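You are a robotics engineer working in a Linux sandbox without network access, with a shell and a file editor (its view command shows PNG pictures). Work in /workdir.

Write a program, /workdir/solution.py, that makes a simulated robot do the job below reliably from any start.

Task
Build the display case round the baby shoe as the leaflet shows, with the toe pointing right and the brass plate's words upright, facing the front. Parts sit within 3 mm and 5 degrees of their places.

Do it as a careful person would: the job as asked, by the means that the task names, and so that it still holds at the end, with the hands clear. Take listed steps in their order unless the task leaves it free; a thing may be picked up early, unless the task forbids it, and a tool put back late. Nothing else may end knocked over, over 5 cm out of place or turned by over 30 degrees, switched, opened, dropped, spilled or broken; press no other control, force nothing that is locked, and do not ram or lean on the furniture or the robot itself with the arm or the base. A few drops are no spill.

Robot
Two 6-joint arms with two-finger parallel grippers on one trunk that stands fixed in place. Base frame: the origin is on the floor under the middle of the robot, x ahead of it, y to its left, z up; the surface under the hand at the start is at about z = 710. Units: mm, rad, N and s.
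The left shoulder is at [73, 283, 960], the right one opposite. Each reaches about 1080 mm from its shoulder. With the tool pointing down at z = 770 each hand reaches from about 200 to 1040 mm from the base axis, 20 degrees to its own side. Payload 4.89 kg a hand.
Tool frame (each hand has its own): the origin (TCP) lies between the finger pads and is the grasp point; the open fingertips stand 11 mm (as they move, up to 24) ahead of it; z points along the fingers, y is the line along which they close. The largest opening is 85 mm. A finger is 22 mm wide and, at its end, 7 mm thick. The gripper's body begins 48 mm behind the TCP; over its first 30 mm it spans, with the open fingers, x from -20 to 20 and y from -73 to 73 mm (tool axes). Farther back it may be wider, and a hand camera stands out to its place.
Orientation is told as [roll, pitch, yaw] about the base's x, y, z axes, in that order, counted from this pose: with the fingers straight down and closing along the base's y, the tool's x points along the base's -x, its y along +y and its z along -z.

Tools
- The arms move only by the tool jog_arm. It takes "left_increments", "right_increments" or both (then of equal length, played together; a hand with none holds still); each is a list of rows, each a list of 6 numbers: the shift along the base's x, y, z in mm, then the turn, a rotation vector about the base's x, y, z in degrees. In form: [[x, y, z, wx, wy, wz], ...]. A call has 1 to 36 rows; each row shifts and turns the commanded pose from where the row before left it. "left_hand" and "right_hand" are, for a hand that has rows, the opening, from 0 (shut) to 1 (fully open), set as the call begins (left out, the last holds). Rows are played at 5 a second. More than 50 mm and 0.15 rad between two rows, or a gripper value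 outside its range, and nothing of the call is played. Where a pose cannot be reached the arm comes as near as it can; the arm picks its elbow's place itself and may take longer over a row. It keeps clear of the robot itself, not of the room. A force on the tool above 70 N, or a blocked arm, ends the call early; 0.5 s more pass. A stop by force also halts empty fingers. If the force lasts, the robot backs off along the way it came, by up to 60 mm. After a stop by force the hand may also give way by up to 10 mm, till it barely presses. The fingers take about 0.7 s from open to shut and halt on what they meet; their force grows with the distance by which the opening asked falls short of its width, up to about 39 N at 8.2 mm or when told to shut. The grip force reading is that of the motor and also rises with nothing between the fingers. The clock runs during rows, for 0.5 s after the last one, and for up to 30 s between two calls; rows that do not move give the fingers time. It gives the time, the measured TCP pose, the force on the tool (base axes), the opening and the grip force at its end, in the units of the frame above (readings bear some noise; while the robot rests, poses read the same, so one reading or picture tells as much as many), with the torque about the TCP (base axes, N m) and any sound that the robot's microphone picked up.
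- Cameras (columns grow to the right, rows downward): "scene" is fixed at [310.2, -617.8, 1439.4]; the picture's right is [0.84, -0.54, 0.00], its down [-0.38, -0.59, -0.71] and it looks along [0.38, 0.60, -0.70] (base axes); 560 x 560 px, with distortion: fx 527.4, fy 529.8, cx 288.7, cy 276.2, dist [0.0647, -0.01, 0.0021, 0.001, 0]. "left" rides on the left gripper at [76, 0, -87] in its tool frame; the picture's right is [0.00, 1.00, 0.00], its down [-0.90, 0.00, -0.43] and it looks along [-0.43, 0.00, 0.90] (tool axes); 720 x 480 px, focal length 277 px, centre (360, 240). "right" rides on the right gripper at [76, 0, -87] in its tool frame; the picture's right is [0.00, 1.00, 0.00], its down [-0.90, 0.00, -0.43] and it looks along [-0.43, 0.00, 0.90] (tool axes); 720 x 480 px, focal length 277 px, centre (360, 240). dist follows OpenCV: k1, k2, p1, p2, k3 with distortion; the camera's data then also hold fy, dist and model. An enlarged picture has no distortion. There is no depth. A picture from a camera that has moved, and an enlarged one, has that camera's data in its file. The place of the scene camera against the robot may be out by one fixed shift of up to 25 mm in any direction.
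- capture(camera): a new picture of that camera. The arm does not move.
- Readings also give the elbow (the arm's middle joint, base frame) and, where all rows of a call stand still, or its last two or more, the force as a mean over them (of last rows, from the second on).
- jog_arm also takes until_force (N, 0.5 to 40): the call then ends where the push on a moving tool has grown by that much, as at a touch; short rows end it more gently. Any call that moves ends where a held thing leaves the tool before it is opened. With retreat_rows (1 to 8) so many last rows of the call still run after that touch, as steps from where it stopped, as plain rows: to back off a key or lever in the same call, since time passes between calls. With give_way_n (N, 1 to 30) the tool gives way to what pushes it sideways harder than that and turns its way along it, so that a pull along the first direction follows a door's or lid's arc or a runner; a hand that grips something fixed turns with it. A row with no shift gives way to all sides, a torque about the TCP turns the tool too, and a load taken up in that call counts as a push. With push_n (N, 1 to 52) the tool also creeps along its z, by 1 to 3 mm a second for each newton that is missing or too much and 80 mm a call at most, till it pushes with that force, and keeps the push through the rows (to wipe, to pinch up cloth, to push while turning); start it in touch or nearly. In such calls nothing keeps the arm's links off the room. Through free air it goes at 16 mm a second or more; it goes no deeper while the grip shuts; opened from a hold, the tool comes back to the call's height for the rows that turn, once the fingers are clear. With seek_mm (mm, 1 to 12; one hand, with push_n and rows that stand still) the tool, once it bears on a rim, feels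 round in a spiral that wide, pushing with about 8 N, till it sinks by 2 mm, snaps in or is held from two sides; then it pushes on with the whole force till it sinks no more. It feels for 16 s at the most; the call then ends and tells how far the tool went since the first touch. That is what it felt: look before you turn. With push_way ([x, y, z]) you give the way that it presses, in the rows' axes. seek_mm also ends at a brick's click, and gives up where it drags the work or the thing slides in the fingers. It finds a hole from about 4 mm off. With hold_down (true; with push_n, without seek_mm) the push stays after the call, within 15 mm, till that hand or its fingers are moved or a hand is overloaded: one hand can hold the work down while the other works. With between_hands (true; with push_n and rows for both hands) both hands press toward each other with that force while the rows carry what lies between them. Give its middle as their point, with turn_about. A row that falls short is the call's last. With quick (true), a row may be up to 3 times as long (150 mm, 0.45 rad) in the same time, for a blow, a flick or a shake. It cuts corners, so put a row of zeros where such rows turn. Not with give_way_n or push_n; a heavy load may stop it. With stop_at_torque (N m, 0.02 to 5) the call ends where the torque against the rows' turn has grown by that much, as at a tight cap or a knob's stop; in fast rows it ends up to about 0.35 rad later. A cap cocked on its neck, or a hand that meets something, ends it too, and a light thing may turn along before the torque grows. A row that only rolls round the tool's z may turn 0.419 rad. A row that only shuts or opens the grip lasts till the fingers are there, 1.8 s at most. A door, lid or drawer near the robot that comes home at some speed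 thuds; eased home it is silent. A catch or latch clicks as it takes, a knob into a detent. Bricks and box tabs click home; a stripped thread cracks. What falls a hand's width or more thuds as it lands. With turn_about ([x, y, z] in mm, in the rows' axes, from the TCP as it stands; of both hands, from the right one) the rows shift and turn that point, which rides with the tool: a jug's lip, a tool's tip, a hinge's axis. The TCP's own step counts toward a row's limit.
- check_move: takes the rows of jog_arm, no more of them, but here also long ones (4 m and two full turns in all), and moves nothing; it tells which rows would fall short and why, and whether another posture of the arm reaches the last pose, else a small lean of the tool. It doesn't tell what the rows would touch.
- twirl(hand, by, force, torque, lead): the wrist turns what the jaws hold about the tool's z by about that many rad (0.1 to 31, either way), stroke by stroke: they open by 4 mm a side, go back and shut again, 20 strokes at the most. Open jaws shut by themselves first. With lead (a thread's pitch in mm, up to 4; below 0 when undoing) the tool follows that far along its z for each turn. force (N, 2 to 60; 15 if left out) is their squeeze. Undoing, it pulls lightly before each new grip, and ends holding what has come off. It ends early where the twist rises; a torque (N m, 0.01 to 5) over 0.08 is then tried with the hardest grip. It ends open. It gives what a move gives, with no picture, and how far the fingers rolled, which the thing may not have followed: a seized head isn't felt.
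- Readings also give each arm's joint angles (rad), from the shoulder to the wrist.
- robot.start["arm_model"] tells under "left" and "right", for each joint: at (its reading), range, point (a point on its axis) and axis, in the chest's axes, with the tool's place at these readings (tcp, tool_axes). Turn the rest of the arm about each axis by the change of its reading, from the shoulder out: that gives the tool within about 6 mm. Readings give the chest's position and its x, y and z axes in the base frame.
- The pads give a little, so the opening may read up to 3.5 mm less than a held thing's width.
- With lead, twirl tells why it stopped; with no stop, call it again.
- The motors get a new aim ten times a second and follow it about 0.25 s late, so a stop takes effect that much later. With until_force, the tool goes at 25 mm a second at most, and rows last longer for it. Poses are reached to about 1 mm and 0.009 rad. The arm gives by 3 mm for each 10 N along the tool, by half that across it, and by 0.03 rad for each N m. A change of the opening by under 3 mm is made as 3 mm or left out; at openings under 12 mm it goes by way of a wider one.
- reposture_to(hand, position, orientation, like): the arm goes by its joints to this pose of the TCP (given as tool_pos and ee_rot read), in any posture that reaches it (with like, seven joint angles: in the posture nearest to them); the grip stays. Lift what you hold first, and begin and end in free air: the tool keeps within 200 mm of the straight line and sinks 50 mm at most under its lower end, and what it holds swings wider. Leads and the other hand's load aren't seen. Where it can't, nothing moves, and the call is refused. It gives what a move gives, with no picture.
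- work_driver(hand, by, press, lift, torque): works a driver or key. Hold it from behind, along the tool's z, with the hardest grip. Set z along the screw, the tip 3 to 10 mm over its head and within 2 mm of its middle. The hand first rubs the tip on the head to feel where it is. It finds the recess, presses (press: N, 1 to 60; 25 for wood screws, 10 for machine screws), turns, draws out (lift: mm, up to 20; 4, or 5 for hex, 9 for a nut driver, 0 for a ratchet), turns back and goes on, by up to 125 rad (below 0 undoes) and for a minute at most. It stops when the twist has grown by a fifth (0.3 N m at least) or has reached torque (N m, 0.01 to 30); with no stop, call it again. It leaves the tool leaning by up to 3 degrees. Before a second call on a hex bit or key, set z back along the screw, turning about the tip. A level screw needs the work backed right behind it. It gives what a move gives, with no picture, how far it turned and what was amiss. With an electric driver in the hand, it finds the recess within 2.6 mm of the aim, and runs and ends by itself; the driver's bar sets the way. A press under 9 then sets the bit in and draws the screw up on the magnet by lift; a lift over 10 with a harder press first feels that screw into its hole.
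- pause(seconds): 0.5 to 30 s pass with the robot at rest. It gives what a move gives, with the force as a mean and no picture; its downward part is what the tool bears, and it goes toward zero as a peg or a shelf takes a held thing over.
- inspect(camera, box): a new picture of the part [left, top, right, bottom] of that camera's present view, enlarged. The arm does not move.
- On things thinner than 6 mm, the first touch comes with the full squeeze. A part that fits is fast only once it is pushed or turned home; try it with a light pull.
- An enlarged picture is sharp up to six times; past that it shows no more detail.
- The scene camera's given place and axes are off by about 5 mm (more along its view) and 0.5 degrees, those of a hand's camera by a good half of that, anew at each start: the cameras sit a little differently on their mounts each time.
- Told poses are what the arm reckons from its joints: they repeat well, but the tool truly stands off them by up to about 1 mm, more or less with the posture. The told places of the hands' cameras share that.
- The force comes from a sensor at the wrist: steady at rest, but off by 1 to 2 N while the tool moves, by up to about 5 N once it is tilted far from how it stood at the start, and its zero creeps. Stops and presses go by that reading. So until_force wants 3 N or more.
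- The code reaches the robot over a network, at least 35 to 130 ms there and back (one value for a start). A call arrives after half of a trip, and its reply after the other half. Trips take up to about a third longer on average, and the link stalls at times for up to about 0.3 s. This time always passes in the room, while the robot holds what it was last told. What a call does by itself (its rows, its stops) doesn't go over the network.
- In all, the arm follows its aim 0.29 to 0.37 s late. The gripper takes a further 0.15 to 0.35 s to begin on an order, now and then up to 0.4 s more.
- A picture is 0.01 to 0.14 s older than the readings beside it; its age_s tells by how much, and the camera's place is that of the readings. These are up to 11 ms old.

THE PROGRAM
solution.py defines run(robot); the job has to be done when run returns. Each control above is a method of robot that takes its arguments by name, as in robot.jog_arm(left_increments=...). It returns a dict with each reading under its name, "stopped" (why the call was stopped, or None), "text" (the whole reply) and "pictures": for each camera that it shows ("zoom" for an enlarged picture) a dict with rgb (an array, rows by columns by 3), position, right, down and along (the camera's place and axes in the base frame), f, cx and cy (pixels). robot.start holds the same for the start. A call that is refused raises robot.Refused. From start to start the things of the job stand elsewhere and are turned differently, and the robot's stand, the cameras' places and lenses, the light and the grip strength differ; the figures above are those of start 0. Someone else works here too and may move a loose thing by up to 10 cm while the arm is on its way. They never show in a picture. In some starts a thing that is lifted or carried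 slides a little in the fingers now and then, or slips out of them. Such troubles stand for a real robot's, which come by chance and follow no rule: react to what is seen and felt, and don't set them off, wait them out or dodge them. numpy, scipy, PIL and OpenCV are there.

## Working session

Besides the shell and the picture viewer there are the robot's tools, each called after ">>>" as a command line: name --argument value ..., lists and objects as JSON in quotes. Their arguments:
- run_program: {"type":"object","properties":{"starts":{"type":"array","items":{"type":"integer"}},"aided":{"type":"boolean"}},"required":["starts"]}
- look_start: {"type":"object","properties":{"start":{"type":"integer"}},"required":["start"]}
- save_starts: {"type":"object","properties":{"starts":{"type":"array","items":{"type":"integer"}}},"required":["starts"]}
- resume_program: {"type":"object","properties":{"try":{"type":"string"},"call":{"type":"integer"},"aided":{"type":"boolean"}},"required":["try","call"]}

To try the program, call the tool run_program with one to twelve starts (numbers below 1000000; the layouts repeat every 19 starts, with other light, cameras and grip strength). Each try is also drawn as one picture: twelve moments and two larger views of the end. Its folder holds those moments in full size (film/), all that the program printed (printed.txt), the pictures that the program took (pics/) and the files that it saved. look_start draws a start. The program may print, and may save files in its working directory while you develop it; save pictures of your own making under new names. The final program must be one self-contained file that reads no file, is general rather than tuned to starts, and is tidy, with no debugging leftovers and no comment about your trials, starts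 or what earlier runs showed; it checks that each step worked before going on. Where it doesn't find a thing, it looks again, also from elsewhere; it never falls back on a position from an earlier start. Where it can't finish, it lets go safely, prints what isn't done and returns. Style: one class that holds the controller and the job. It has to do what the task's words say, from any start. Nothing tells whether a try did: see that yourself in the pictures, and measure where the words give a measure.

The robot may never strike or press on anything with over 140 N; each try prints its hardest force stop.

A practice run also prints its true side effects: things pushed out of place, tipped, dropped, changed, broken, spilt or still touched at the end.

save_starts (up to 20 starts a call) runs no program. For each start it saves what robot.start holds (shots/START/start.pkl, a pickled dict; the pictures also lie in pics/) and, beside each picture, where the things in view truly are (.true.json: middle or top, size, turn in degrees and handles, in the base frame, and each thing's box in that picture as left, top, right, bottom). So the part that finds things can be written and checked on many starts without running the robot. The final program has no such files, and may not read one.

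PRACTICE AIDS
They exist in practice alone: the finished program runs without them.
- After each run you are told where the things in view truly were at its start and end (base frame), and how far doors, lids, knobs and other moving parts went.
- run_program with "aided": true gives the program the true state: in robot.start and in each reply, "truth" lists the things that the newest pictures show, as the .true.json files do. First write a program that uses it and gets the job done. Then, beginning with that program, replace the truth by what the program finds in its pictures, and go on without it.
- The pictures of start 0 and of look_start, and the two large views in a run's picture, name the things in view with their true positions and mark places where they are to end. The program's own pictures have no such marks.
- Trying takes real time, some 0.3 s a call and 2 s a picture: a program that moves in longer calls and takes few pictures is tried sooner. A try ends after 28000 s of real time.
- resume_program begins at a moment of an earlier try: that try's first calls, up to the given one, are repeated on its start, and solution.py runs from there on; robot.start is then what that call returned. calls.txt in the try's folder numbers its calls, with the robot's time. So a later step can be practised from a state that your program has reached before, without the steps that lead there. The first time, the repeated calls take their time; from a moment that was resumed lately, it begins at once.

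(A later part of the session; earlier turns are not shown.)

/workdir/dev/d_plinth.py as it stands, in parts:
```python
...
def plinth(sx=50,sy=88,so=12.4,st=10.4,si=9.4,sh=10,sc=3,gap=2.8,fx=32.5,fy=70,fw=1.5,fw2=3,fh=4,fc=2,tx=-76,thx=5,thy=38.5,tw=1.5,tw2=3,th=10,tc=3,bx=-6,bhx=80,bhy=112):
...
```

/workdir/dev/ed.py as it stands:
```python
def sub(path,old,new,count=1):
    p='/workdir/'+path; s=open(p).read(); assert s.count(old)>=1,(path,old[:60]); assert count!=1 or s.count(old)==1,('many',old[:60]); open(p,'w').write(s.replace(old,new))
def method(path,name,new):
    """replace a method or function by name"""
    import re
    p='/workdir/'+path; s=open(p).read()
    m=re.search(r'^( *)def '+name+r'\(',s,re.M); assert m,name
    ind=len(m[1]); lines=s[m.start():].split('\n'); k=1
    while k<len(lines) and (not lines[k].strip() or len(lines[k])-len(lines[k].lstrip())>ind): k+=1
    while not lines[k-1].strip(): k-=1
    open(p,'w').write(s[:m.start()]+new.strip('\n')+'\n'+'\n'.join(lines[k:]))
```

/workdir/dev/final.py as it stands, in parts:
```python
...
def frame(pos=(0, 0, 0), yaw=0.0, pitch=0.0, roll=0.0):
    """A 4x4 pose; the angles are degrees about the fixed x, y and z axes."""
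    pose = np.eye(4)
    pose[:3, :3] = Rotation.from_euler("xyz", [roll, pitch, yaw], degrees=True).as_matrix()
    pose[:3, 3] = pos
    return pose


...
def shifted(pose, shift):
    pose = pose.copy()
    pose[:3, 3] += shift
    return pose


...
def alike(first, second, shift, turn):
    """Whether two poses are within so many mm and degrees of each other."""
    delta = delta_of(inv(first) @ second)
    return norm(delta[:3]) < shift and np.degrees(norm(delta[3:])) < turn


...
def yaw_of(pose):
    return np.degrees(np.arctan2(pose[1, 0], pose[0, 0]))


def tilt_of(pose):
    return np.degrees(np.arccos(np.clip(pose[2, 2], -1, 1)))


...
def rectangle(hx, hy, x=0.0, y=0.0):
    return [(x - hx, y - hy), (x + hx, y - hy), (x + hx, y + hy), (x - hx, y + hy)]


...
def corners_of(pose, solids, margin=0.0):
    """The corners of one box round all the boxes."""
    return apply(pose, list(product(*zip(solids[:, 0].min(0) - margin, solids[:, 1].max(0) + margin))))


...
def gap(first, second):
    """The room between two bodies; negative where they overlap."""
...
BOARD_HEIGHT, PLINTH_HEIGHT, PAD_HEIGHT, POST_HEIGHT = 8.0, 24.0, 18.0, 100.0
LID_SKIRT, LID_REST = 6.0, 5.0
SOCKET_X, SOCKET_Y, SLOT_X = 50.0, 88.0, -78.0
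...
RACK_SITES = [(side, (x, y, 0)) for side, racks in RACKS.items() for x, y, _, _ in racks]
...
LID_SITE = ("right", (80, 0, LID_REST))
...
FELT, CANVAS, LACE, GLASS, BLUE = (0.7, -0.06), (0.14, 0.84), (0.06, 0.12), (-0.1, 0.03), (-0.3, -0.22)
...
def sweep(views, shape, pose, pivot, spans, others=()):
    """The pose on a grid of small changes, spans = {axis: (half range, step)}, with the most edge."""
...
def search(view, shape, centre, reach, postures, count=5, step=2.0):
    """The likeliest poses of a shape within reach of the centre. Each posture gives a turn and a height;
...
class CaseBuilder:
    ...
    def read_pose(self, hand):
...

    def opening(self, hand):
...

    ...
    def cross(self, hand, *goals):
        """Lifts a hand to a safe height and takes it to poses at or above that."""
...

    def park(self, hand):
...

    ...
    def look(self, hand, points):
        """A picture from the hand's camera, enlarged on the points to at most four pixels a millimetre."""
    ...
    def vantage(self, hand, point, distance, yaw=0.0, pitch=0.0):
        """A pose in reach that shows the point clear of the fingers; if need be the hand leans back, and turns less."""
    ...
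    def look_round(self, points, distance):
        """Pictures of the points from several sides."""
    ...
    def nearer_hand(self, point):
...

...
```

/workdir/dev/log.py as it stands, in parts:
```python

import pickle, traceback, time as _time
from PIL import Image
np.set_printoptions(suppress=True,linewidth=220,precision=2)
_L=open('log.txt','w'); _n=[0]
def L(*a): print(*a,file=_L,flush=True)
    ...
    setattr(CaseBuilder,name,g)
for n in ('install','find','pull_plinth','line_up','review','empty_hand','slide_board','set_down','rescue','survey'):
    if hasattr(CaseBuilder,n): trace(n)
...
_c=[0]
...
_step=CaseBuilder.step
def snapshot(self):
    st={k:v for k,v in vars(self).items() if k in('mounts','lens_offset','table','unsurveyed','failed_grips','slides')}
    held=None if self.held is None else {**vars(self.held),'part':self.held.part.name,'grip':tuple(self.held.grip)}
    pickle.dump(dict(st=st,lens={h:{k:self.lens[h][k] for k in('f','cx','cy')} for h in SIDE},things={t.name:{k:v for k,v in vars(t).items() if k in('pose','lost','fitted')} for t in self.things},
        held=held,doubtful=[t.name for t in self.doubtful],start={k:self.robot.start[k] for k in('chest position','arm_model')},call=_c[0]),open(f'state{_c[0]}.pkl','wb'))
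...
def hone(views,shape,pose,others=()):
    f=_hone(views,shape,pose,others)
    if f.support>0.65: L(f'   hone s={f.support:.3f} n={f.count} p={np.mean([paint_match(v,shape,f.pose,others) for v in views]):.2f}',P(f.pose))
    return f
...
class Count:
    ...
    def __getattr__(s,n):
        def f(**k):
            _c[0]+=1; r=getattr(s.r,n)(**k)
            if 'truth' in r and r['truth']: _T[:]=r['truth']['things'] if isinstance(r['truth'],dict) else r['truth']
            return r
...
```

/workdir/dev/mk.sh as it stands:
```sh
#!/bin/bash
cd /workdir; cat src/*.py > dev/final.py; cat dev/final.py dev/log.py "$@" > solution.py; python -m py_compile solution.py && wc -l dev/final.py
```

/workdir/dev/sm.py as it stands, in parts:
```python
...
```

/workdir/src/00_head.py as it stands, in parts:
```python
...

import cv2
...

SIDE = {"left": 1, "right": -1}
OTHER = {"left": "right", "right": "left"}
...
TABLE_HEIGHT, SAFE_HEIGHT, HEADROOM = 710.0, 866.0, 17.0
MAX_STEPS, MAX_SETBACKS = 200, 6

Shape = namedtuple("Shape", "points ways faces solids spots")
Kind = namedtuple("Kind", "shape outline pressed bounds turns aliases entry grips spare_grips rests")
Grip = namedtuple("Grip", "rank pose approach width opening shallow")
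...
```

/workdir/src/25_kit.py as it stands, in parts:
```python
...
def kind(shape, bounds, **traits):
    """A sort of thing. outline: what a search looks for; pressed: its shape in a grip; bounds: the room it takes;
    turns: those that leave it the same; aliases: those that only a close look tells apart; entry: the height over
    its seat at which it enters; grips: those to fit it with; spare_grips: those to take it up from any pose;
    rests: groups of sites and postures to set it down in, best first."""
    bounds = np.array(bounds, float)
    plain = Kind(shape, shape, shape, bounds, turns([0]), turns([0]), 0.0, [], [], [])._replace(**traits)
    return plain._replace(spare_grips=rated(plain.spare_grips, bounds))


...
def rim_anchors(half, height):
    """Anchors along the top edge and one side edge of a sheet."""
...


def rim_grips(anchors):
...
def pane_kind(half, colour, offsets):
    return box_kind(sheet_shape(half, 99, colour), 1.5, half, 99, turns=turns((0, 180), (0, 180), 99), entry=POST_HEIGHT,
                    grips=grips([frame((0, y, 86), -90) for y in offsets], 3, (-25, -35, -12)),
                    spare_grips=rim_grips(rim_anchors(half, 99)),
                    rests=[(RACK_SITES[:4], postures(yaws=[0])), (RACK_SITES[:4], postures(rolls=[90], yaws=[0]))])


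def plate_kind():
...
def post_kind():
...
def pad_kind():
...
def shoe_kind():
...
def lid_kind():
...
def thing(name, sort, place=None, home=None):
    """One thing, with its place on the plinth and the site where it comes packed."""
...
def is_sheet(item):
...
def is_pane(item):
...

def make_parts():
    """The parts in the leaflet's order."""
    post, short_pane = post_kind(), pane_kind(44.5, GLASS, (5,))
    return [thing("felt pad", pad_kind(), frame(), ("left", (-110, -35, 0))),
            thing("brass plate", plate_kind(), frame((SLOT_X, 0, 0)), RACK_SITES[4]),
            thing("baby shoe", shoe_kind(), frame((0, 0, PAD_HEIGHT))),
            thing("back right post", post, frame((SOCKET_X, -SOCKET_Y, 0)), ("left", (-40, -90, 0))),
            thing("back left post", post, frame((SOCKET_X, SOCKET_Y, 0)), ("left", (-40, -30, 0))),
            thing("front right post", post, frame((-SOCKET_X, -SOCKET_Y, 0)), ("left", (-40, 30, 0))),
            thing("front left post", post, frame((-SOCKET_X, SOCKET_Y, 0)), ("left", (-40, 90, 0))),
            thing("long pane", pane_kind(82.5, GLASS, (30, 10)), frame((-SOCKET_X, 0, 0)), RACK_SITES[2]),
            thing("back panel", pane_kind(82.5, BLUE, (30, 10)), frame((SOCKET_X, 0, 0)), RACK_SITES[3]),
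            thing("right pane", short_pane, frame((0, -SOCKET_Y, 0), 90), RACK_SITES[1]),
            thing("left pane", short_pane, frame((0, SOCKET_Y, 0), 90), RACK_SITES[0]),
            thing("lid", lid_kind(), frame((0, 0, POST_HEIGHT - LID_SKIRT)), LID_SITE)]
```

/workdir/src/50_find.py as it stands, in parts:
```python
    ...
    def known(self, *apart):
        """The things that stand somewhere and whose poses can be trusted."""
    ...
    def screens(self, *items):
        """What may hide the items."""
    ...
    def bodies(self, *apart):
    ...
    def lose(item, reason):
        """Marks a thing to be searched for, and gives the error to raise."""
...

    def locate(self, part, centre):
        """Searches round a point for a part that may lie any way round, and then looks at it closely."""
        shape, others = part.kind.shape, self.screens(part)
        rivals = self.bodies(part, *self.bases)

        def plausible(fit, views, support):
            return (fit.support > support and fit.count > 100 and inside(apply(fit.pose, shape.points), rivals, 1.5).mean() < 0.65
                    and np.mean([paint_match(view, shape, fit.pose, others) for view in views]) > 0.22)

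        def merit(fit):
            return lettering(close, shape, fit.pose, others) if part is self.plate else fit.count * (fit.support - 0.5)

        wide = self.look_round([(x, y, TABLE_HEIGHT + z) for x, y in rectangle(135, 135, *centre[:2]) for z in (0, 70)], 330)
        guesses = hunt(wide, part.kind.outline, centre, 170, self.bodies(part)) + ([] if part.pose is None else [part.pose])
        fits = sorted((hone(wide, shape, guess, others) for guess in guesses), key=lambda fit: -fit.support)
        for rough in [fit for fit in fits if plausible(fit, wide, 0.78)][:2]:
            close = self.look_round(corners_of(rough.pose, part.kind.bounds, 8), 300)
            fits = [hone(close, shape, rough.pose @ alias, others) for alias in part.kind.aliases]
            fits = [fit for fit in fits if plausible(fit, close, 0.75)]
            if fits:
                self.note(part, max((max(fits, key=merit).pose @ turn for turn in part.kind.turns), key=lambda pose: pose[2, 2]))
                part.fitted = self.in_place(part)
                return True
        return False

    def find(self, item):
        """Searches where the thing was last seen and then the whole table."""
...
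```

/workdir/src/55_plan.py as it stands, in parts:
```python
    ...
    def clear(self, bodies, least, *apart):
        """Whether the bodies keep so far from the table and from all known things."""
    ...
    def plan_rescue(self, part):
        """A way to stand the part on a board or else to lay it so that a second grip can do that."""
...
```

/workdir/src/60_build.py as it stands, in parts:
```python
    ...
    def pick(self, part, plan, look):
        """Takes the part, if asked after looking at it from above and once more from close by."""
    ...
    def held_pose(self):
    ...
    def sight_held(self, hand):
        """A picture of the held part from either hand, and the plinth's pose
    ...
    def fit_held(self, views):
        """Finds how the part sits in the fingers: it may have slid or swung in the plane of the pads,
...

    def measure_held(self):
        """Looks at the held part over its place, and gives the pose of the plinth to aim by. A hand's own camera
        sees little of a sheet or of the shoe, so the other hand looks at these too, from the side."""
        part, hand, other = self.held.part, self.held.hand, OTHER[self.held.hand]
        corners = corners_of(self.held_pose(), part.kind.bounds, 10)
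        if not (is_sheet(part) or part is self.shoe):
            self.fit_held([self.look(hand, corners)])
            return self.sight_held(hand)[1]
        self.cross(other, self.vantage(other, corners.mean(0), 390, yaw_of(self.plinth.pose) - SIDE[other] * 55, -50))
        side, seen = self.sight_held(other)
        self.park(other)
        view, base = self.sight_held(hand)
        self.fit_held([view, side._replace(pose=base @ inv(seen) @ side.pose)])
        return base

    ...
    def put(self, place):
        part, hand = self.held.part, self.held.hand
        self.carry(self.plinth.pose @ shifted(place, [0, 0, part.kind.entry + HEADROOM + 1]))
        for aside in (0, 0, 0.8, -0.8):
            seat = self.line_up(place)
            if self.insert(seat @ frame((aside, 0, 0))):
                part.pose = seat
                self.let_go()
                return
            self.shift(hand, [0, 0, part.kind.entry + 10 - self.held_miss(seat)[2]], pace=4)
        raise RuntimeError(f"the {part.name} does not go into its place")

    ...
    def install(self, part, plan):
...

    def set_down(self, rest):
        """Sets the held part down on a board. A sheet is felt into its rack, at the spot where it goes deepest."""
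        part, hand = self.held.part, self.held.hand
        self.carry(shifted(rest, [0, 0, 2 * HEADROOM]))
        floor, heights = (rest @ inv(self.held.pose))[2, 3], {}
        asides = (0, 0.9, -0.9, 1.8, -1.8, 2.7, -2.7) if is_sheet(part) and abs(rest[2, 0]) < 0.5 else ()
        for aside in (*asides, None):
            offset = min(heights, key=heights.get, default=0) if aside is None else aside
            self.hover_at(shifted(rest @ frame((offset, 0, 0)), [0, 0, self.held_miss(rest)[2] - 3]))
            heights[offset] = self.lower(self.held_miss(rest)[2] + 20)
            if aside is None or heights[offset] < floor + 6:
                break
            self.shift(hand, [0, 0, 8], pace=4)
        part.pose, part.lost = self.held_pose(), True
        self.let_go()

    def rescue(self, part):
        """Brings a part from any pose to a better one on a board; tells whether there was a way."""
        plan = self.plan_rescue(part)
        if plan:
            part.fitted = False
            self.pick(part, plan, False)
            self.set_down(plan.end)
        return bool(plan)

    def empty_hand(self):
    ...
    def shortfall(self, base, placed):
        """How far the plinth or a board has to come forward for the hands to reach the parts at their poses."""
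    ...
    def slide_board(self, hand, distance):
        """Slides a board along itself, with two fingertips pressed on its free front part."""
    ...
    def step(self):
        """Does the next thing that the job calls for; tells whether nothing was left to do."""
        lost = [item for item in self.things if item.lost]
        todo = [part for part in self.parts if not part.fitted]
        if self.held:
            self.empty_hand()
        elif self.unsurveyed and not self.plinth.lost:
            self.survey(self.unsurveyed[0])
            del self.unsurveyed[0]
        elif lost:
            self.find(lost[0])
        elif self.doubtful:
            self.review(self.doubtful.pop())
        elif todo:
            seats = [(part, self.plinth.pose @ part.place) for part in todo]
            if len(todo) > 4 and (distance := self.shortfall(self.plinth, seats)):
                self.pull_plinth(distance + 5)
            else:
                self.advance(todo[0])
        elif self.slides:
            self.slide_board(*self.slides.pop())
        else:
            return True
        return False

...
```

View /workdir/dev/a.png

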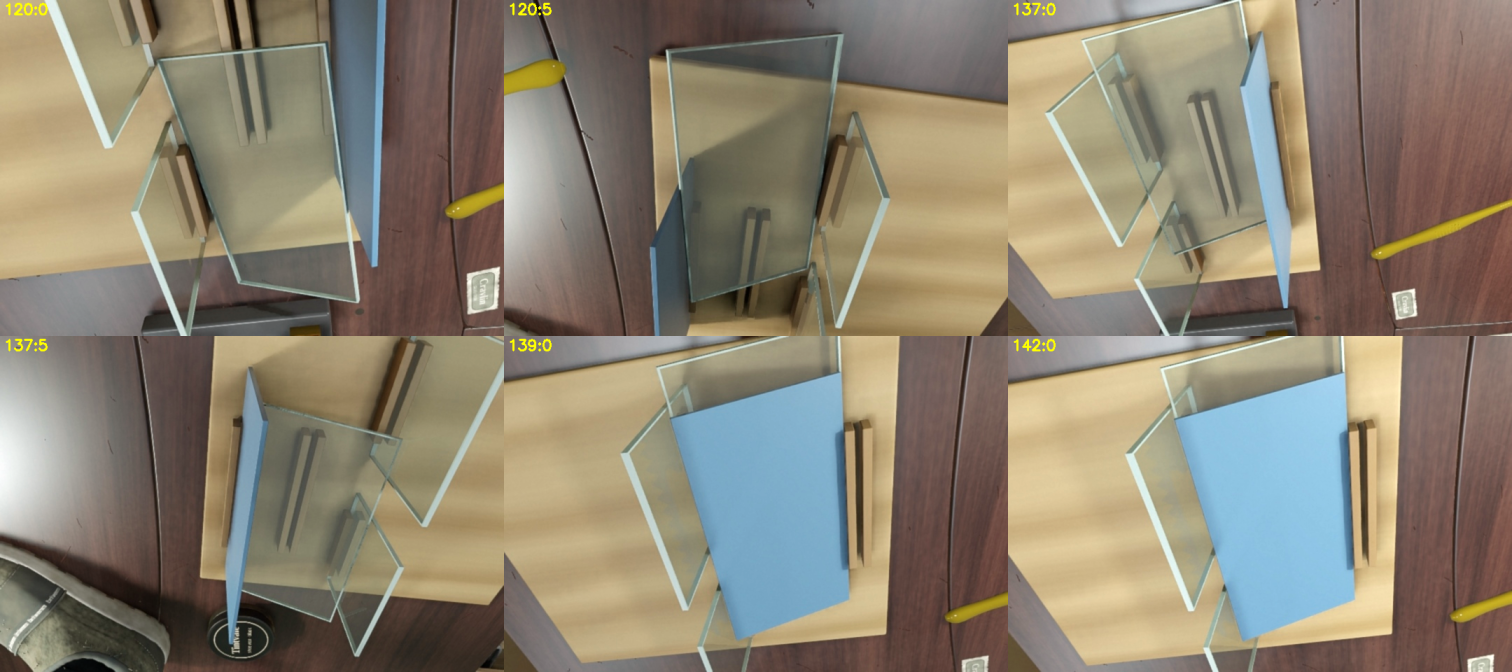

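```bash
cd /workdir/dev; cat > sr.py <<'E'
"""sr.py run : rescues"""
import sys,glob,re
for d in sorted(glob.glob(f'/workdir/runs/{sys.argv[1]}*')):
    t=open(d+'/log.txt').read(); k=0
    for blk in t.split('> rescue ')[1:]:
        k+=1
        if k>8: break
        head=blk.split('\n')[0]; blk=re.split(r'\n> install',blk)[0]
        pl=re.search(r'< plan_rescue (.*)',blk)[1]
        if pl=='NONE': print(d[-3:],head,'NONE'); continue
        w=re.findall(r'18\.\] at .* w ([\d.]+)',blk)[:1]; hv=re.findall(r'TRUE hover .*\] (yaw .*)',blk)
        loc=re.search(r'< locate (\w+) (\[.*\])?',blk); err=re.findall(r'!! c\d+ (.*)',blk)
        print(d[-3:],head,re.search(r'rank \S+ skew \S+',pl)[0],'->t'+pl.split(' t')[-1][:-1],'w',w,'tries',len(hv),loc and loc[2] and loc[2].split('|')[1],err[:1])
E
python sr.py 025
```

```text
200 brass plate c163 rank 8.3 skew 0 ->t90.1 w ['69.9'] tries 1  y-61.7 t89.1] []
200 brass plate c208 rank 5.7 skew 0 ->t0.2 w ['69.9'] tries 1  y173.7 t179.7] []
200 brass plate c252 rank 11.2 skew 0 ->t90.1 w ['69.5'] tries 1  y-100.2 t90.6] []
200 brass plate c299 rank 5.7 skew 0 ->t0.2 w ['58.7'] tries 0  y-92.5 t91.0] ['the way of the brass plate was cut short']
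200 brass plate c363 rank 9.2 skew 0 ->t0.3 w ['69.9'] tries 1  y-6.5 t0.5] []
201 left pane c629 rank 4.8 skew 24 ->t0.4 w ['5.2'] tries 2  y-2.8 t2.3] []
202 long pane c409 NONE
202 left pane c409 rank 1.8 skew 0 ->t90.3 w ['2.9'] tries 2  y-4.7 t89.9] []
202 long pane c455 NONE
202 left pane c455 rank 1.8 skew 0 ->t0.3 w ['2.9'] tries 2  y-4.3 t5.8] []
202 long pane c503 NONE
202 left pane c503 rank 1.8 skew 0 ->t90.3 w ['2.9'] tries 1  y-4.4 t89.9] []
202 long pane c546 NONE
202 left pane c546 rank 1.8 skew 0 ->t0.3 w ['2.9'] tries 2  y-4.7 t0.1] []
203 long pane c444 rank 7.1 skew 36 ->t0.3 w ['7.2'] tries 1  y-179.0 t27.3] []
203 long pane c486 rank 1.8 skew 0 ->t0.3 w ['2.8'] tries 1  y178.0 t0.4] []
204 left pane c676 rank 4.4 skew 24 ->t0.5 w [] tries 0  y-90.9 t70.4] ["the left pane has something in the fingers' way"]
204 right pane c801 rank 2.8 skew 0 ->t0.7 w ['2.9'] tries 2  y3.3 t5.7] []
204 back panel c850 rank 1.8 skew 0 ->t0.7 w ['2.9'] tries 8  y3.5 t0.1] []
204 left pane c1155 NONE
204 left pane c1202 NONE
204 left pane c1249 NONE
204 left pane c1296 rank 6.5 skew 36 ->t179.0 w ['5.2'] tries 6  y4.1 t0.1] []
205 right pane c581 rank 7.4 skew 36 ->t0.4 w ['4.8'] tries 2  y175.1 t4.5] []
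206 front right post c382 rank 1.5 skew 0 ->t0.3 w ['18.0'] tries 1  y-121.6 t0.2] []
206 right pane c618 rank 5.9 skew 36 ->t0.3 w ['6.8'] tries 3  y173.1 t0.3] []
207 back right post c276 rank 2.2 skew 0 ->t90.2 w ['17.9'] tries 1  y12.5 t90.1] []
207 back right post c318 rank 1.2 skew 0 ->t0.2 w ['17.9'] tries 1  y-28.2 t0.0] []
207 long pane c532 rank 7.0 skew 36 ->t0.3 w ['5.7'] tries 8  y-1.4 t3.8] []
207 long pane c612 rank 2.6 skew 0 ->t0.3 w ['2.7'] tries 8 None []
207 left pane c732 NONE
207 right pane c732 NONE
207 back panel c732 rank 1.9 skew 0 ->t90.3 w [] tries 0 None ['the back panel is not between the jaws']
208 front left post c413 rank 1.2 skew 0 ->t90.3 w ['18.0'] tries 1  y-17.2 t90.0] []
208 front left post c455 rank 1.2 skew 0 ->t0.3 w ['18.0'] tries 1  y-122.8 t0.1] []
208 right pane c719 rank 4.5 skew 24 ->t0.4 w ['6.1'] tries 1  y177.7 t5.0] []
209 back right post c322 rank 1.2 skew 0 ->t0.3 w ['18.0'] tries 1  y-148.7 t0.2] []
210 long pane c599 rank 2.6 skew 0 ->t0.5 w ['2.7'] tries 1  y6.0 t2.4] []
```

```bash
cd /workdir; sed -n '/^def sheet_shape/,/^def /p' src/20_shapes.py; cat dev/rs.sh; cat dev/s_rest.py; grep -n "def alike" -A6 src/10_geometry.py; grep -n "def corners_of" -A8 src/10_geometry.py
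```

```text
def sheet_shape(half, height, colour):
    """A sheet, 3 mm thick. Glass is clear but for its rim."""
    edges = block_edges(1.5, half, 0, height)
    paint = spots(colour, [0], np.linspace(-0.9, 0.9, 7) * half, [height])
    if colour == GLASS:
        rim = [solid(1.5, SKIN, 0, height, 0, y) for y in (-half, half)]
        return make_shape(edges, rim + [solid(1.5, half, z - SKIN, z + SKIN) for z in (0, height)], 3.0, 0.75, paint)
    paint += spots(colour, (-1.6, 1.6), np.linspace(-0.9, 0.9, 5) * half, (0.6 * height, 0.9 * height))
    return make_shape(edges, [solid(1.5, half, 0, height)], 3.0, 0.75, paint)


def lid_shape():
#!/bin/bash
# rs.sh rundir call snippet : builds solution.py that revives the state and calls body(b)
cd /workdir; { echo; echo "_BLOB='$(base64 -w0 runs/$1/state$2.pkl)'"; cat $3; cat <<'F'
def run(robot):
    t=_time.time()
    try: body(revive(robot,_BLOB))
    except Exception: L(traceback.format_exc()); print(traceback.format_exc()[-150:])
    L('real',_time.time()-t)
F
} > dev/_rs.py; dev/mk.sh dev/_rs.py
def body(b): b.build()
44:def alike(first, second, shift, turn):
45-    """Whether two poses are within so many mm and degrees of each other."""
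46-    delta = delta_of(inv(first) @ second)
47-    return norm(delta[:3]) < shift and np.degrees(norm(delta[3:])) < turn
48-
49-
50-def between(start, end, pace):
91:def corners_of(pose, solids, margin=0.0):
92-    """The corners of one box round all the boxes."""
93-    return apply(pose, list(product(*zip(solids[:, 0].min(0) - margin, solids[:, 1].max(0) + margin))))
94-
95-
96-def inside(points, bodies, margin):
97-    """Which points lie within the margin of any of the bodies, each given as (pose, boxes)."""
98-    within = np.zeros(len(points), bool)
99-    for pose, boxes in bodies:
```

```bash
cd /workdir/dev; cat > _e.py <<'E'
from ed import *
sub('src/00_head.py','MAX_STEPS, MAX_SETBACKS = 200, 6','MAX_STEPS, MAX_SETBACKS, MAX_RESCUES = 160, 6, 10')
sub('src/00_head.py','entry grips spare_grips rests")','entry grips spare_grips rests glazed")')
sub('src/25_kit.py','0.0, [], [], [])._replace','0.0, [], [], [], False)._replace')
sub('src/25_kit.py','to set it down in, best first."""\n    bounds','to set it down in, best first; glazed: whether it is clear."""\n    bounds')
sub('src/25_kit.py','spare_grips=rim_grips(rim_anchors(half, 99)),','spare_grips=rim_grips(rim_anchors(half, 99)), glazed=colour == GLASS,')
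method('src/25_kit.py','thing','''def thing(name, sort, stage=1, place=None, home=None):
    """One thing, with its step in the leaflet, its place on the plinth and the site where it comes packed."""
    return SimpleNamespace(name=name, kind=sort, stage=stage, place=place, home=home,
                           pose=None, lost=True, fitted=False, rescues=0)
''')
method('src/25_kit.py','make_parts','''def make_parts():
    """The parts in the leaflet's order."""
    post, short_pane = post_kind(), pane_kind(44.5, GLASS, (5,))
    return [thing("felt pad", pad_kind(), 2, frame(), ("left", (-110, -35, 0))),
            thing("brass plate", plate_kind(), 2, frame((SLOT_X, 0, 0)), RACK_SITES[4]),
            thing("baby shoe", shoe_kind(), 3, frame((0, 0, PAD_HEIGHT))),
            thing("back right post", post, 4, frame((SOCKET_X, -SOCKET_Y, 0)), ("left", (-40, -90, 0))),
            thing("back left post", post, 4, frame((SOCKET_X, SOCKET_Y, 0)), ("left", (-40, -30, 0))),
            thing("front right post", post, 4, frame((-SOCKET_X, -SOCKET_Y, 0)), ("left", (-40, 30, 0))),
            thing("front left post", post, 4, frame((-SOCKET_X, SOCKET_Y, 0)), ("left", (-40, 90, 0))),
            thing("long pane", pane_kind(82.5, GLASS, (30, 10)), 5, frame((-SOCKET_X, 0, 0)), RACK_SITES[2]),
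            thing("back panel", pane_kind(82.5, BLUE, (30, 10)), 5, frame((SOCKET_X, 0, 0)), RACK_SITES[3]),
            thing("right pane", short_pane, 6, frame((0, -SOCKET_Y, 0), 90), RACK_SITES[1]),
            thing("left pane", short_pane, 6, frame((0, SOCKET_Y, 0), 90), RACK_SITES[0]),
            thing("lid", lid_kind(), 7, frame((0, 0, POST_HEIGHT - LID_SKIRT)), LID_SITE)]
''')
method('src/55_plan.py','plan_rescue','''    def plan_rescue(self, part, least):
        """A way to stand the part on a board or else to lay it so that a second grip can do that."""
        holds = part.kind.spare_grips
        takings = list(self.takings(part, part.pose, holds, least))
        upright, *halfway = self.rests(part)
        if tilt_of(part.pose) < 10:
            return self.plan(part, takings, [rest for rest in upright if norm((rest - part.pose)[:3, 3]) > 15], 0.5)
        if plan := self.plan(part, takings, upright, 0.5):
            return plan
        for rests in halfway:
            plans = filter(None, (self.plan(part, takings, [rest], 0.5) for rest in rests))
            for plan in sorted(plans, key=lambda option: option.cost):
                if self.plan(part, self.takings(part, plan.end, holds, 0.5), upright, 3.0):
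                    return plan
        return None
''')
method('src/60_build.py','rescue','''    def rescue(self, part):
        """Brings a part from any pose to a better one on a board; tells whether there was a way."""
        plan = part.rescues < MAX_RESCUES and (self.plan_rescue(part, 0.5) or self.plan_rescue(part, -1.0))
        if plan:
            part.fitted, part.rescues = False, part.rescues + 1
            self.pick(part, plan, False)
            self.set_down(plan.end)
        return bool(plan)
''')
method('src/60_build.py','advance','''    def neighbours(self, part, room):
        """The loose or later parts within so much room over the part or over its seat, the latest first."""
        spans = [(shifted(pose, [0, 0, 15]), part.kind.bounds) for pose in (part.pose, self.plinth.pose @ part.place)]
        return [other for other in reversed(self.known(part, *self.bases))
                if (other.stage > part.stage or not other.fitted)
                and any(gap(span, (other.pose, other.kind.bounds)) < room for span in spans)]

    def attempt(self, part):
        """Fits the part, or first brings it to where it can be taken; tells whether there was a way."""
        seat = self.plinth.pose @ part.place
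        if self.neighbours(part, -4.5):
            return False
        for least in (1.5, -1.0):
            if plan := self.plan(part, self.takings(part, part.pose, part.kind.grips, least), [seat], least):
                self.install(part, plan)
                return True
        hand = self.nearer_hand(part.pose[:3, 3])
        racked = any(alike(self.boards[hand].pose @ frame(site) @ turn, part.pose, 10, 8)
                     for (side, site), turn in product(RACK_SITES, part.kind.turns) if side == hand)
        standing = [(other, other.pose) for other in self.parts if not other.fitted and tilt_of(other.pose) < 10]
        if racked and (distance := self.shortfall(self.boards[hand], standing)):
            self.slides.append((hand, distance))
            self.slide_board(hand, -distance)
            return True
        return any(self.takings(part, seat, part.kind.grips, -1.0)) and self.rescue(part)

    def advance(self, due):
        """Gets on with one of the parts of a step of the leaflet, or else moves what stands in their way."""
        if not (any(self.attempt(part) for part in due) or any(self.rescue(other) for other in self.neighbours(due[0], 30))):
            raise self.lose(due[0], "lies where no grip can take it")
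''')
sub('src/60_build.py','self.advance(todo[0])','self.advance([part for part in todo if part.stage == todo[0].stage])')
sub('src/60_build.py','self.find(lost[0])','self.find(min(lost, key=lambda item: item.kind.glazed))')
sub('src/60_build.py','''    def set_down(self, rest):''','''    def measure_askew(self):
        """Finds how a pane sits that the jaws have caught by a corner only."""
        part, hand = self.held.part, self.held.hand
        pose, pivot, others = self.held_pose(), inv(self.held.pose) @ frame((0, 0, -20)), self.screens(part)
        corners = corners_of(pose, part.kind.bounds, 30)
        views = [self.look(hand, corners), self.look(self.bring_other_hand(), corners)]
        self.park(OTHER[hand])
        for turn in (0.45, 0.2, 0.08):
            pose = sweep(views, part.kind.shape, pose, pivot, {axis: (turn, turn / 15) for axis in (3, 4, 5)}, others)
        fit = hone(views, part.kind.shape, pose, others)
        if fit.support > 0.7:
            self.held.pose = inv(self.read_pose(hand)) @ fit.pose

    def set_down(self, rest):''')
sub('src/60_build.py','''        floor, heights = (rest''','''        if is_pane(part) and self.opening(hand) > self.held.grip.width + 0.4:
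            self.measure_askew()
        floor, heights = (rest''')
sub('src/60_build.py','''    def measure_held(self):''','''    def bring_other_hand(self):
        """Brings the free hand to where it sees the held part from the side, and names it."""
        other, middle = OTHER[self.held.hand], corners_of(self.held_pose(), self.held.part.kind.bounds).mean(0)
        self.cross(other, self.vantage(other, middle, 390, yaw_of(self.plinth.pose) - SIDE[other] * 55, -50))
        return other

    def measure_held(self):''')
sub('src/60_build.py','''        part, hand, other = self.held.part, self.held.hand, OTHER[self.held.hand]
        corners = corners_of(self.held_pose(), part.kind.bounds, 10)
''','''        part, hand = self.held.part, self.held.hand
''')
sub('src/60_build.py','self.fit_held([self.look(hand, corners)])','self.fit_held([self.look(hand, corners_of(self.held_pose(), part.kind.bounds, 10))])')
sub('src/60_build.py','''        self.cross(other, self.vantage(other, corners.mean(0), 390, yaw_of(self.plinth.pose) - SIDE[other] * 55, -50))
        side, seen = self.sight_held(other)
        self.park(other)
''','''        side, seen = self.sight_held(self.bring_other_hand())
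        self.park(OTHER[hand])
''')
sub('src/50_find.py','''    def locate(self, part, centre):
        """Searches round a point for a part that may lie any way round, and then looks at it closely."""
        shape, others = part.kind.shape, self.screens(part)
        rivals = self.bodies(part, *self.bases)
''','''    def follow_loose(self, views, centre):
        """Looks after the loose parts round a point, which a falling part may have pushed aside or over."""
        for part in self.known(*self.bases):
            if not part.fitted and norm(part.pose[:2, 3] - centre[:2]) < 135:
                fit = hone(views, part.kind.shape, part.pose, self.screens(part))
                part.lost = fit.count > 100 and fit.support < 0.6
                if is_sheet(part) and fit.support > 0.78:
                    part.pose = fit.pose

    def locate(self, part, centre):
        """Searches round a point for a part that may lie any way round, and then looks at it closely."""
        wide = self.look_round([(x, y, TABLE_HEIGHT + z) for x, y in rectangle(135, 135, *centre[:2]) for z in (0, 70)], 330)
        self.follow_loose(wide, centre)
        shape, others, rivals = part.kind.shape, self.screens(part), self.bodies(part, *self.bases)
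''')
sub('src/50_find.py','''        wide = self.look_round([(x, y, TABLE_HEIGHT + z) for x, y in rectangle(135, 135, *centre[:2]) for z in (0, 70)], 330)
        guesses''','''        guesses''')
sub('dev/log.py',"""    snapshot(self)
""","""    snapshot(self)
""")
sub('dev/log.py',"""            _c[0]+=1; r=getattr""","""            if _time.time()-_t0>CAP: raise TimeoutError('dev cap')
            _c[0]+=1; r=getattr""")
sub('dev/log.py',"_L=open(","_t0=_time.time(); CAP=6000\n_L=open(")
sub('dev/log.py',"'set_down','rescue','survey')","'set_down','rescue','survey','measure_askew','follow_loose')")
sub('dev/log.py',"if f.support>0.65: L(","if f.support>0.65 or sys._getframe(1).f_code.co_name in('follow_loose','measure_askew'): L(sys._getframe(1).f_code.co_name[:3],")
sub('dev/log.py',"import pickle,","import sys, pickle,")
E
python _e.py; cd ..; cat > dev/s_x.py <<'E'
def body(b):
    for _ in range(3):
        try: b.step()
        except RuntimeError as e: pass
E
dev/rs.sh 025_start207 532 dev/s_x.py
```

```text
1671 dev/final.py
```

>>> resume_program --try "025_start207" --call 532 --aided true

```text
start 207: the program ran to its end; ended at 1275 s after 140 calls; force stops 0; side effects: none; picture: runs/026_start207/film.png
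truly, at the start (base frame, mm): stone plinth middle [742.0, -76.0, 727.0], turned -92.0 degrees; felt pad middle [606.0, 181.0, 727.0], turned -92.0 degrees; baby shoe middle [618.0, -260.0, 743.0], turned -166.0 degrees; corner post middle [680.0, 304.0, 768.0], turned -92.0 degrees; corner post middle [678.0, 244.0, 768.0], turned -92.0 degrees; corner post middle [676.0, 184.0, 768.0], turned -92.0 degrees; corner post middle [674.0, 124.0, 768.0], turned -92.0 degrees; back panel middle [843.0, 228.0, 767.0], turned -92.0 degrees; long pane middle [793.0, 230.0, 767.0], turned -92.0 degrees; short pane middle [744.0, 271.0, 767.0], turned -92.0 degrees; short pane middle [740.0, 151.0, 767.0], turned -92.0 degrees; case lid middle [768.0, -352.0, 741.0], turned -88.0 degrees; brass plate middle [575.0, -430.0, 734.0], turned -88.0 degrees; case lid board middle [688.0, -355.0, 722.0], turned -88.0 degrees; pane board middle [717.0, 212.0, 722.0], turned -92.0 degrees; black tin lid middle [820.0, 401.0, 727.0], turned -84.0 degrees
truly, at the end (base frame, mm): stone plinth middle [742.0, -76.0, 727.0], turned -92.0 degrees; felt pad middle [750.0, -77.0, 743.0], turned -92.0 degrees; baby shoe middle [751.0, -76.0, 777.0], turned -92.0 degrees; corner post middle [702.0, 13.0, 784.0], turned -93.0 degrees; corner post middle [697.0, -163.0, 784.0], turned -91.0 degrees; corner post middle [803.0, 11.0, 784.0], turned -92.0 degrees; corner post middle [797.0, -166.0, 784.0], turned -91.0 degrees; back panel middle [838.0, 232.0, 768.0], turned -91.0 degrees; long pane middle [699.0, -75.0, 783.0], turned -92.0 degrees; short pane middle [737.0, 275.0, 767.0], turned -91.0 degrees; short pane middle [734.0, 154.0, 767.0], turned -91.0 degrees; case lid middle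 [768.0, -352.0, 741.0], turned -88.0 degrees; brass plate middle [672.0, -74.0, 750.0], turned -91.0 degrees; pane board middle [715.0, 216.0, 722.0], turned -91.0 degrees; sticker middle [953.0, 14.0, 710.0], turned -82.0 degrees; case lid board middle [688.0, -355.0, 722.0], turned -88.0 degrees
truly, parts that move: right desk drawer slides from 0 (shut) to 260 (open) mm: 0 at the start, 0 to 0 on the way, 0 at the end; left desk drawer slides from 0 (shut) to 260 (open) mm: 0 at the start, 0 to 0 on the way, 0 at the end
```

```bash
cd /workdir/runs; grep -v -e 'hover miss' -e 'w 85' -e 'w 84' 026_start207/log.txt | cut -c1-150 | head -80
```

```text
> rescue long pane c532
> plan_rescue long pane c532
< plan_rescue left cost 8.9 rank 7.0 skew 36 hand [845.7 86.4 774.5 | y-45.1 t38.4] -> [791.7 164.1 824.1 | y-91.9 t44.7] part [793.8 229.8 718.2 | y-
    c535 t=1014 l d=[0. 0. 0.] at [863.2 98.0 897.6 | y-44.9 t38.4] F [1.5, 0.4, -1.2] w 25.5 left_hand=0.30 
    c536 t=1018 l d=[  0.65   0.16 -89.5 ] at [863.0 98.3 807.6 | y-44.9 t38.4] F [1.3, 0.5, -1.2] w 25.8 
    c537 t=1019 l d=[ 0.85 -0.14  0.5 ] at [864.0 97.5 808.5 | y-44.9 t38.4] F [1.3, 0.4, -1.2] w 25.8 
    c538 t=1023 l d=[-18.32 -11.14 -34.03] at [845.5 86.7 774.7 | y-45.0 t38.3] F [1.5, 0.6, -0.6] w 25.5 
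    c539 t=1025 l d=[0. 0. 0.] at [845.9 86.2 777.0 | y-44.5 t38.8] F [2.8, -1.4, 3.7] w 7.6 left_hand=0.00 
> set_down c539
    c540 t=1028 l d=[ 0.  0. 18.] at [845.8 86.5 792.9 | y-44.5 t38.8] F [0.3, -1.3, 0.5] w 5.7 
> measure_askew c541
mea    hone s=0.913 n=369 p=0.50 [803.7 241.8 760.3 | y-8.3 t10.9]
    c546 t=1044 l d=[-0.92  6.91  9.76] at [791.0 171.4 869.9 | y-83.7 t55.0] F [1.7, 0.5, -2.1] w 4.6 
    c548 t=1047 l d=[-0.09 -0.37 -2.88] at [790.6 170.7 870.6 | y-83.7 t55.0] F [1.7, 0.4, -1.9] w 4.6 
    c550 t=1050 l d=[ 0.51  0.43 -5.08] at [790.9 171.0 869.2 | y-83.7 t55.0] F [2.0, 0.6, -2.0] w 4.6 
  TRUE hover long pane [ 82.29 307.59  79.  ] yaw 1.0 tilt 1
    c552 t=1054 l d=[  0.     0.   -58.39] at [791.8 171.1 847.0 | y-83.8 t55.0] F [2.1, 0.5, -0.6] w 4.6 STOP row 18 (left hand): touch
    c554 t=1057 l d=[ 0.32 -0.11 -3.  ] at [791.9 170.8 852.0 | y-83.7 t55.0] F [2.1, 0.5, -1.9] w 4.6 
  TRUE hover long pane [ 83.29 307.63  62.  ] yaw 1.0 tilt 1
    c556 t=1059 l d=[  0.     0.   -41.24] at [792.1 170.7 847.1 | y-83.8 t55.0] F [2.2, 0.3, -0.6] w 4.6 STOP row 6 (left hand): touch
    c558 t=1062 l d=[-1.69  0.36 -3.  ] at [790.9 171.1 852.5 | y-83.7 t55.0] F [2.1, 0.3, -1.6] w 4.6 
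    c560 t=1064 l d=[-0.09 -0.94 -4.9 ] at [790.6 170.6 851.0 | y-83.7 t55.0] F [1.8, 0.6, -2.0] w 4.6 
    c562 t=1067 l d=[-0.49  0.66 -3.7 ] at [789.7 170.7 851.8 | y-83.7 t55.0] F [1.9, 0.7, -1.7] w 4.6 
  TRUE hover long pane [ 81.29 307.56  62.  ] yaw 1.0 tilt 1
    c564 t=1069 l d=[  0.     0.   -40.99] at [789.7 170.6 847.2 | y-83.8 t55.0] F [2.0, 0.6, 0.3] w 4.6 STOP row 6 (left hand): touch
    c566 t=1072 l d=[ 3.11  0.37 -3.  ] at [793.1 171.5 852.0 | y-83.7 t55.0] F [1.8, 0.5, -1.7] w 4.6 
    c568 t=1074 l d=[-0.19 -0.33 -4.7 ] at [792.7 170.5 851.3 | y-83.7 t55.0] F [1.8, 1.0, -1.4] w 4.6 
  TRUE hover long pane [ 83.29 307.63  61.  ] yaw 1.0 tilt 1
    c570 t=1076 l d=[  0.     0.   -40.49] at [792.8 170.4 847.1 | y-83.8 t55.0] F [1.8, 0.0, -0.3] w 4.6 STOP row 6 (left hand): touch
    c572 t=1079 l d=[-3.49  0.59 -3.  ] at [789.6 171.6 852.3 | y-83.7 t55.0] F [1.5, 0.4, -1.5] w 4.6 
    c574 t=1082 l d=[-0.69 -0.21 -4.5 ] at [788.2 171.1 851.8 | y-83.7 t55.0] F [2.1, 0.9, -1.5] w 4.6 
    c576 t=1084 l d=[ 0.81 -0.21 -4.2 ] at [790.0 171.3 851.5 | y-83.7 t55.0] F [1.5, 0.3, -1.3] w 4.6 
  TRUE hover long pane [ 81.29 307.56  62.  ] yaw 1.0 tilt 1
    c578 t=1086 l d=[  0.     0.   -40.69] at [790.0 171.0 847.1 | y-83.8 t55.0] F [2.3, 0.8, 0.0] w 4.6 STOP row 6 (left hand): touch
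    c580 t=1089 l d=[ 3.81  0.04 -3.  ] at [793.6 171.0 851.7 | y-83.7 t55.0] F [1.5, 0.0, -1.6] w 4.6 
  TRUE hover long pane [ 84.29 307.66  62.  ] yaw 1.0 tilt 1
    c582 t=1091 l d=[  0.     0.   -40.89] at [793.5 171.0 847.1 | y-83.8 t55.0] F [1.6, 0.4, -0.5] w 4.6 STOP row 6 (left hand): touch
    c584 t=1094 l d=[-5.09  0.22 -3.  ] at [788.6 170.8 851.7 | y-83.7 t55.0] F [2.2, 0.1, -1.7] w 4.6 
  TRUE hover long pane [ 79.29 307.49  62.  ] yaw 1.0 tilt 1
    c586 t=1098 l d=[  0.     0.   -40.89] at [788.0 171.1 831.5 | y-83.8 t55.2] F [2.5, -0.2, -0.1] w 4.6 STOP row 17 (left hand): touch
    c587 t=1100 l d=[0. 0. 0.] at [788.0 171.1 831.5 | y-83.8 t55.2] F [2.0, 0.2, -1.0] w 25.8 left_hand=0.30 
  TRUE free long pane [ 79.29 307.49  40.  ] yaw 0.0 tilt 0
> find long pane c590
> locate long pane c590
  round #1 6 views c603
> follow_loose c603
fol    hone s=0.978 n=1353 p=0.65 [840.8 231.5 718.2 | y-1.4 t2.0]
fol    hone s=0.972 n=1303 p=0.50 [739.9 153.2 718.4 | y-1.3 t5.8]
fol    hone s=0.983 n=1311 p=0.50 [742.7 273.7 718.3 | y-1.3 t5.8]
<ge    hone s=0.988 n=1777 p=0.50 [791.3 229.5 718.4 | y-1.9 t0.3]
<ge    hone s=0.988 n=1777 p=0.50 [791.3 229.5 718.3 | y-1.9 t0.3]
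<ge    hone s=0.988 n=1777 p=0.50 [791.3 229.5 718.4 | y-1.9 t0.3]
<ge    hone s=0.988 n=1777 p=0.50 [791.3 229.5 718.4 | y-1.9 t0.3]
<ge    hone s=0.988 n=1777 p=0.50 [791.3 229.5 718.4 | y-1.9 t0.3]
  round #2 6 views c616
loc    hone s=0.972 n=1772 p=0.50 [791.5 229.6 718.6 | y-2.0 t0.4]
< locate True [791.5 229.6 718.6 | y-2.0 t0.4] fitted=False
> install long pane c616
    c618 t=1177 l d=[0. 0. 0.] at [790.5 265.8 893.3 | y-92.4 t25.3] F [1.3, -0.1, 0.0] w 17.5 left_hand=0.20 
  #3 ok  long pane s=1.00 n=237 p=0.50 [791.0 229.9 718.0 | y-2.1 t0.2] [-0.5  0.3 -0.6 -0.   0.2 -0.1]
    c620 t=1180 l d=[  1.28  -0.61 -38.09] at [792.5 265.1 855.1 | y-92.4 t25.3] F [1.4, 0.0, 0.3] w 17.5 
  #4 ok  long pane s=1.00 n=191 p=0.50 [790.9 229.7 718.1 | y-2.0 t0.2] [-0.1 -0.2  0.1  0.  -0.   0.1]
    c622 t=1182 l d=[-0.92 -0.17  0.19] at [791.9 264.5 855.2 | y-92.4 t25.3] F [1.5, 0.1, 0.4] w 17.5 
    c623 t=1186 l d=[ -0.15   0.42 -39.91] at [792.3 264.9 814.8 | y-92.4 t25.3] F [0.9, 0.5, 0.1] w 17.5 
    c624 t=1188 l d=[0. 0. 0.] at [792.2 264.9 814.8 | y-92.3 t25.3] F [0.6, 0.6, 0.3] w 2.7 left_hand=0.00 
    c625 t=1190 l d=[ 0.  0. 18.] at [791.6 264.7 832.5 | y-92.4 t25.2] F [1.7, -0.3, -1.3] w 2.7 
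> line_up c626
  #5 ok  plinth s=0.99 n=499 p=0.92 [749.9 -75.9 734.5 | y-1.7 t0.1] [-0.1  0.3  0.3  0.1 -0.   0. ]
  guides r s=0.99 n=289 [ 0.34  0.3  -0.03 -0.07]
  #6 ok  plinth s=0.99 n=440 p=0.90 [750.3 -77.1 734.4 | y-1.6 t0.1] [ 0.4 -1.2 -0.1 -0.  -0.   0.1]
  guides l s=0.96 n=191 [ 0.14 -0.15 -0.   -0.08]
  #7 ok  long pane s=0.99 n=436 p=0.50 [701.6 -73.5 852.4 | y-1.4 t0.7] [ 0.6  0.4  0.1  0.2 -0.4  0.2]
> insert c632
    c633 t=1208 l d=[ -0.1   -0.46 -13.71] at [701.0 -39.2 935.6 | y-91.9 t26.9] F [1.4, 0.0, -0.3] w 2.7 
    c635 t=1210 l d=[ 0.5   0.14 -4.11] at [702.2 -39.2 935.4 | y-91.7 t27.4] F [1.3, 0.0, -0.4] w 2.7 
    c637 t=1213 l d=[-0.6  -0.16 -4.11] at [701.8 -39.3 935.2 | y-91.8 t27.3] F [1.3, 0.2, -1.0] w 2.7 
  TRUE hover long pane [ -0.01  -0.47 162.  ] yaw 0.0 tilt 2
    c639 t=1216 l d=[ 0.   0.  -6.5] at [701.7 -39.3 929.0 | y-91.8 t27.3] F [0.8, 0.3, -0.3] w 2.7 
    c640 t=1217 l d=[0.08 2.8  0.  ] at [701.6 -36.7 928.9 | y-91.8 t27.3] F [1.0, 0.5, -0.9] w 2.7 
    c641 t=1219 l d=[ 0.  0. -6.] at [701.7 -37.0 925.7 | y-91.9 t28.0] F [1.0, 0.4, -0.3] w 2.7 STOP row 7 (left hand): touch
```

```bash
cd /workdir/dev; cat > _e.py <<'E'
from ed import *
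sub('src/60_build.py','asides = (0, 0.9, -0.9, 1.8, -1.8, 2.7, -2.7) if','asides = sorted(np.linspace(-4.5, 4.5, 11), key=abs) if')
E
python _e.py; cd ..; echo "CAP=1500" > dev/s_x.py; cat dev/s_rest.py >> dev/s_x.py; dev/rs.sh 025_start202 409 dev/s_x.py
```

```text
1671 dev/final.py
```

>>> resume_program --try "025_start202" --call 409 --aided true

```text
start 202: the program ran to its end; ended at 1116 s after 168 calls; force stops 0; side effects: none; picture: runs/027_start202/film.png
truly, at the start (base frame, mm): stone plinth middle [891.0, -45.0, 727.0], turned -94.0 degrees; felt pad middle [775.0, 209.0, 727.0], turned -94.0 degrees; baby shoe middle [775.0, -228.0, 743.0], turned -21.0 degrees; corner post middle [854.0, 329.0, 768.0], turned -94.0 degrees; corner post middle [849.0, 269.0, 768.0], turned -94.0 degrees; corner post middle [845.0, 209.0, 768.0], turned -94.0 degrees; corner post middle [840.0, 149.0, 768.0], turned -94.0 degrees; back panel middle [1013.0, 247.0, 767.0], turned -94.0 degrees; long pane middle [963.0, 250.0, 767.0], turned -94.0 degrees; short pane middle [916.0, 294.0, 767.0], turned -94.0 degrees; short pane middle [907.0, 174.0, 767.0], turned -94.0 degrees; case lid middle [917.0, -309.0, 741.0], turned -92.0 degrees; brass plate middle [720.0, -374.0, 734.0], turned -92.0 degrees; case lid board middle [837.0, -307.0, 722.0], turned -92.0 degrees; right desk drawer middle [795.0, -209.0, 615.0], slid to 0.0 (shut 0.0, open 260.0); pane board middle [887.0, 236.0, 722.0], turned -94.0 degrees
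truly, at the end (base frame, mm): stone plinth middle [809.0, -40.0, 727.0], turned -94.0 degrees; felt pad middle [817.0, -40.0, 743.0], turned -95.0 degrees; baby shoe middle [818.0, -42.0, 777.0], turned -96.0 degrees; corner post middle [774.0, 51.0, 784.0], turned -94.0 degrees; corner post middle [761.0, -124.0, 784.0], turned -94.0 degrees; corner post middle [874.0, 44.0, 784.0], turned -95.0 degrees; corner post middle [860.0, -132.0, 784.0], turned -94.0 degrees; back panel middle [867.0, -45.0, 783.0], turned -94.0 degrees; long pane middle [665.0, 249.0, 719.0], turned -124.0 degrees; short pane middle [800.0, 303.0, 767.0], turned -94.0 degrees; short pane middle [791.0, 183.0, 767.0], turned -94.0 degrees; case lid middle [917.0, -309.0, 741.0], turned -92.0 degrees; brass plate middle [739.0, -34.0, 750.0], turned -94.0 degrees; pane board middle [766.0, 245.0, 722.0], turned -94.0 degrees; left desk drawer middle [832.0, 290.0, 615.0], slid to 0.0 (shut 0.0, open 260.0)
truly, parts that move: right desk drawer slides from 0 (shut) to 260 (open) mm: 0 at the start, 0 to 0 on the way, 0 at the end; left desk drawer slides from 0 (shut) to 260 (open) mm: 0 at the start, 0 to 0 on the way, 0 at the end
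783, in f
    if _time.time()-_t0>CAP: raise TimeoutError('dev cap')
                             ^^^^^^^^^^^^^^^^^^^^^^^^^^^^^
TimeoutError: dev cap
```

```bash
cd /workdir/dev; N=40 python sm.py 027; python sr.py 027
```

```text
027_start202 1 checked; worst ('back panel', [0.2, 0.15, 0.65, -0.03, -0.09, 0.06]) ['554']
  rescue NONE
  rescue NONE
  > slide_board left c409
  rescue NONE
  rescue NONE
  rescue left cost 8 rank 6 skew 36 hand y-20 t50] -> y-94 t15] part y-4 t90]
  [rescue long pane c458] c466 STOP None
  [rescue long pane c458] KEY left hand out of reach, approached as far as the arm can row 19 (row 19: joint 3 at its end (1 is at the shoulder); short by 5.0 mm and 0.07 rad)
  !! c466 the way of the long pane was cut short
  [rescue long pane c458] c468 STOP None
  [rescue long pane c458] KEY left hand out of reach, approached as far as the arm can row 4 (row 4: joint 3 at its end (1 is at the shoulder); short by 5.0 mm and 0.0 rad)
  !! c468 the way of the long pane was cut short
  [rescue long pane c458] c472 STOP None
  [rescue long pane c458] KEY left hand out of reach, approached as far as the arm can row 4 (row 4: joint 3 at its end (1 is at the shoulder); short by 9.0 mm and 0.0 rad)
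  < locate True [705.7 221.9 717.6 | y141.1 t89.4] fitted=False
  rescue NONE
  rescue NONE
  !! c524 the long pane lies where no grip can take it
  < locate True [705.7 221.8 717.7 | y-41.8 t89.5] fitted=False
  rescue NONE
  rescue left cost 12 rank 10 skew 36 hand y56 t51] -> y-94 t0] part y-4 t0]
  !! c577 dev cap
  TimeoutError: dev cap
202 long pane c409 NONE
202 long pane c424 NONE
202 long pane c458 rank 6.8 skew 36 ->t90.4 w ['10.3'] tries 0  y141.1 t89.4] ['the way of the long pane was cut short']
202 long pane c524 NONE
202 long pane c575 NONE
```

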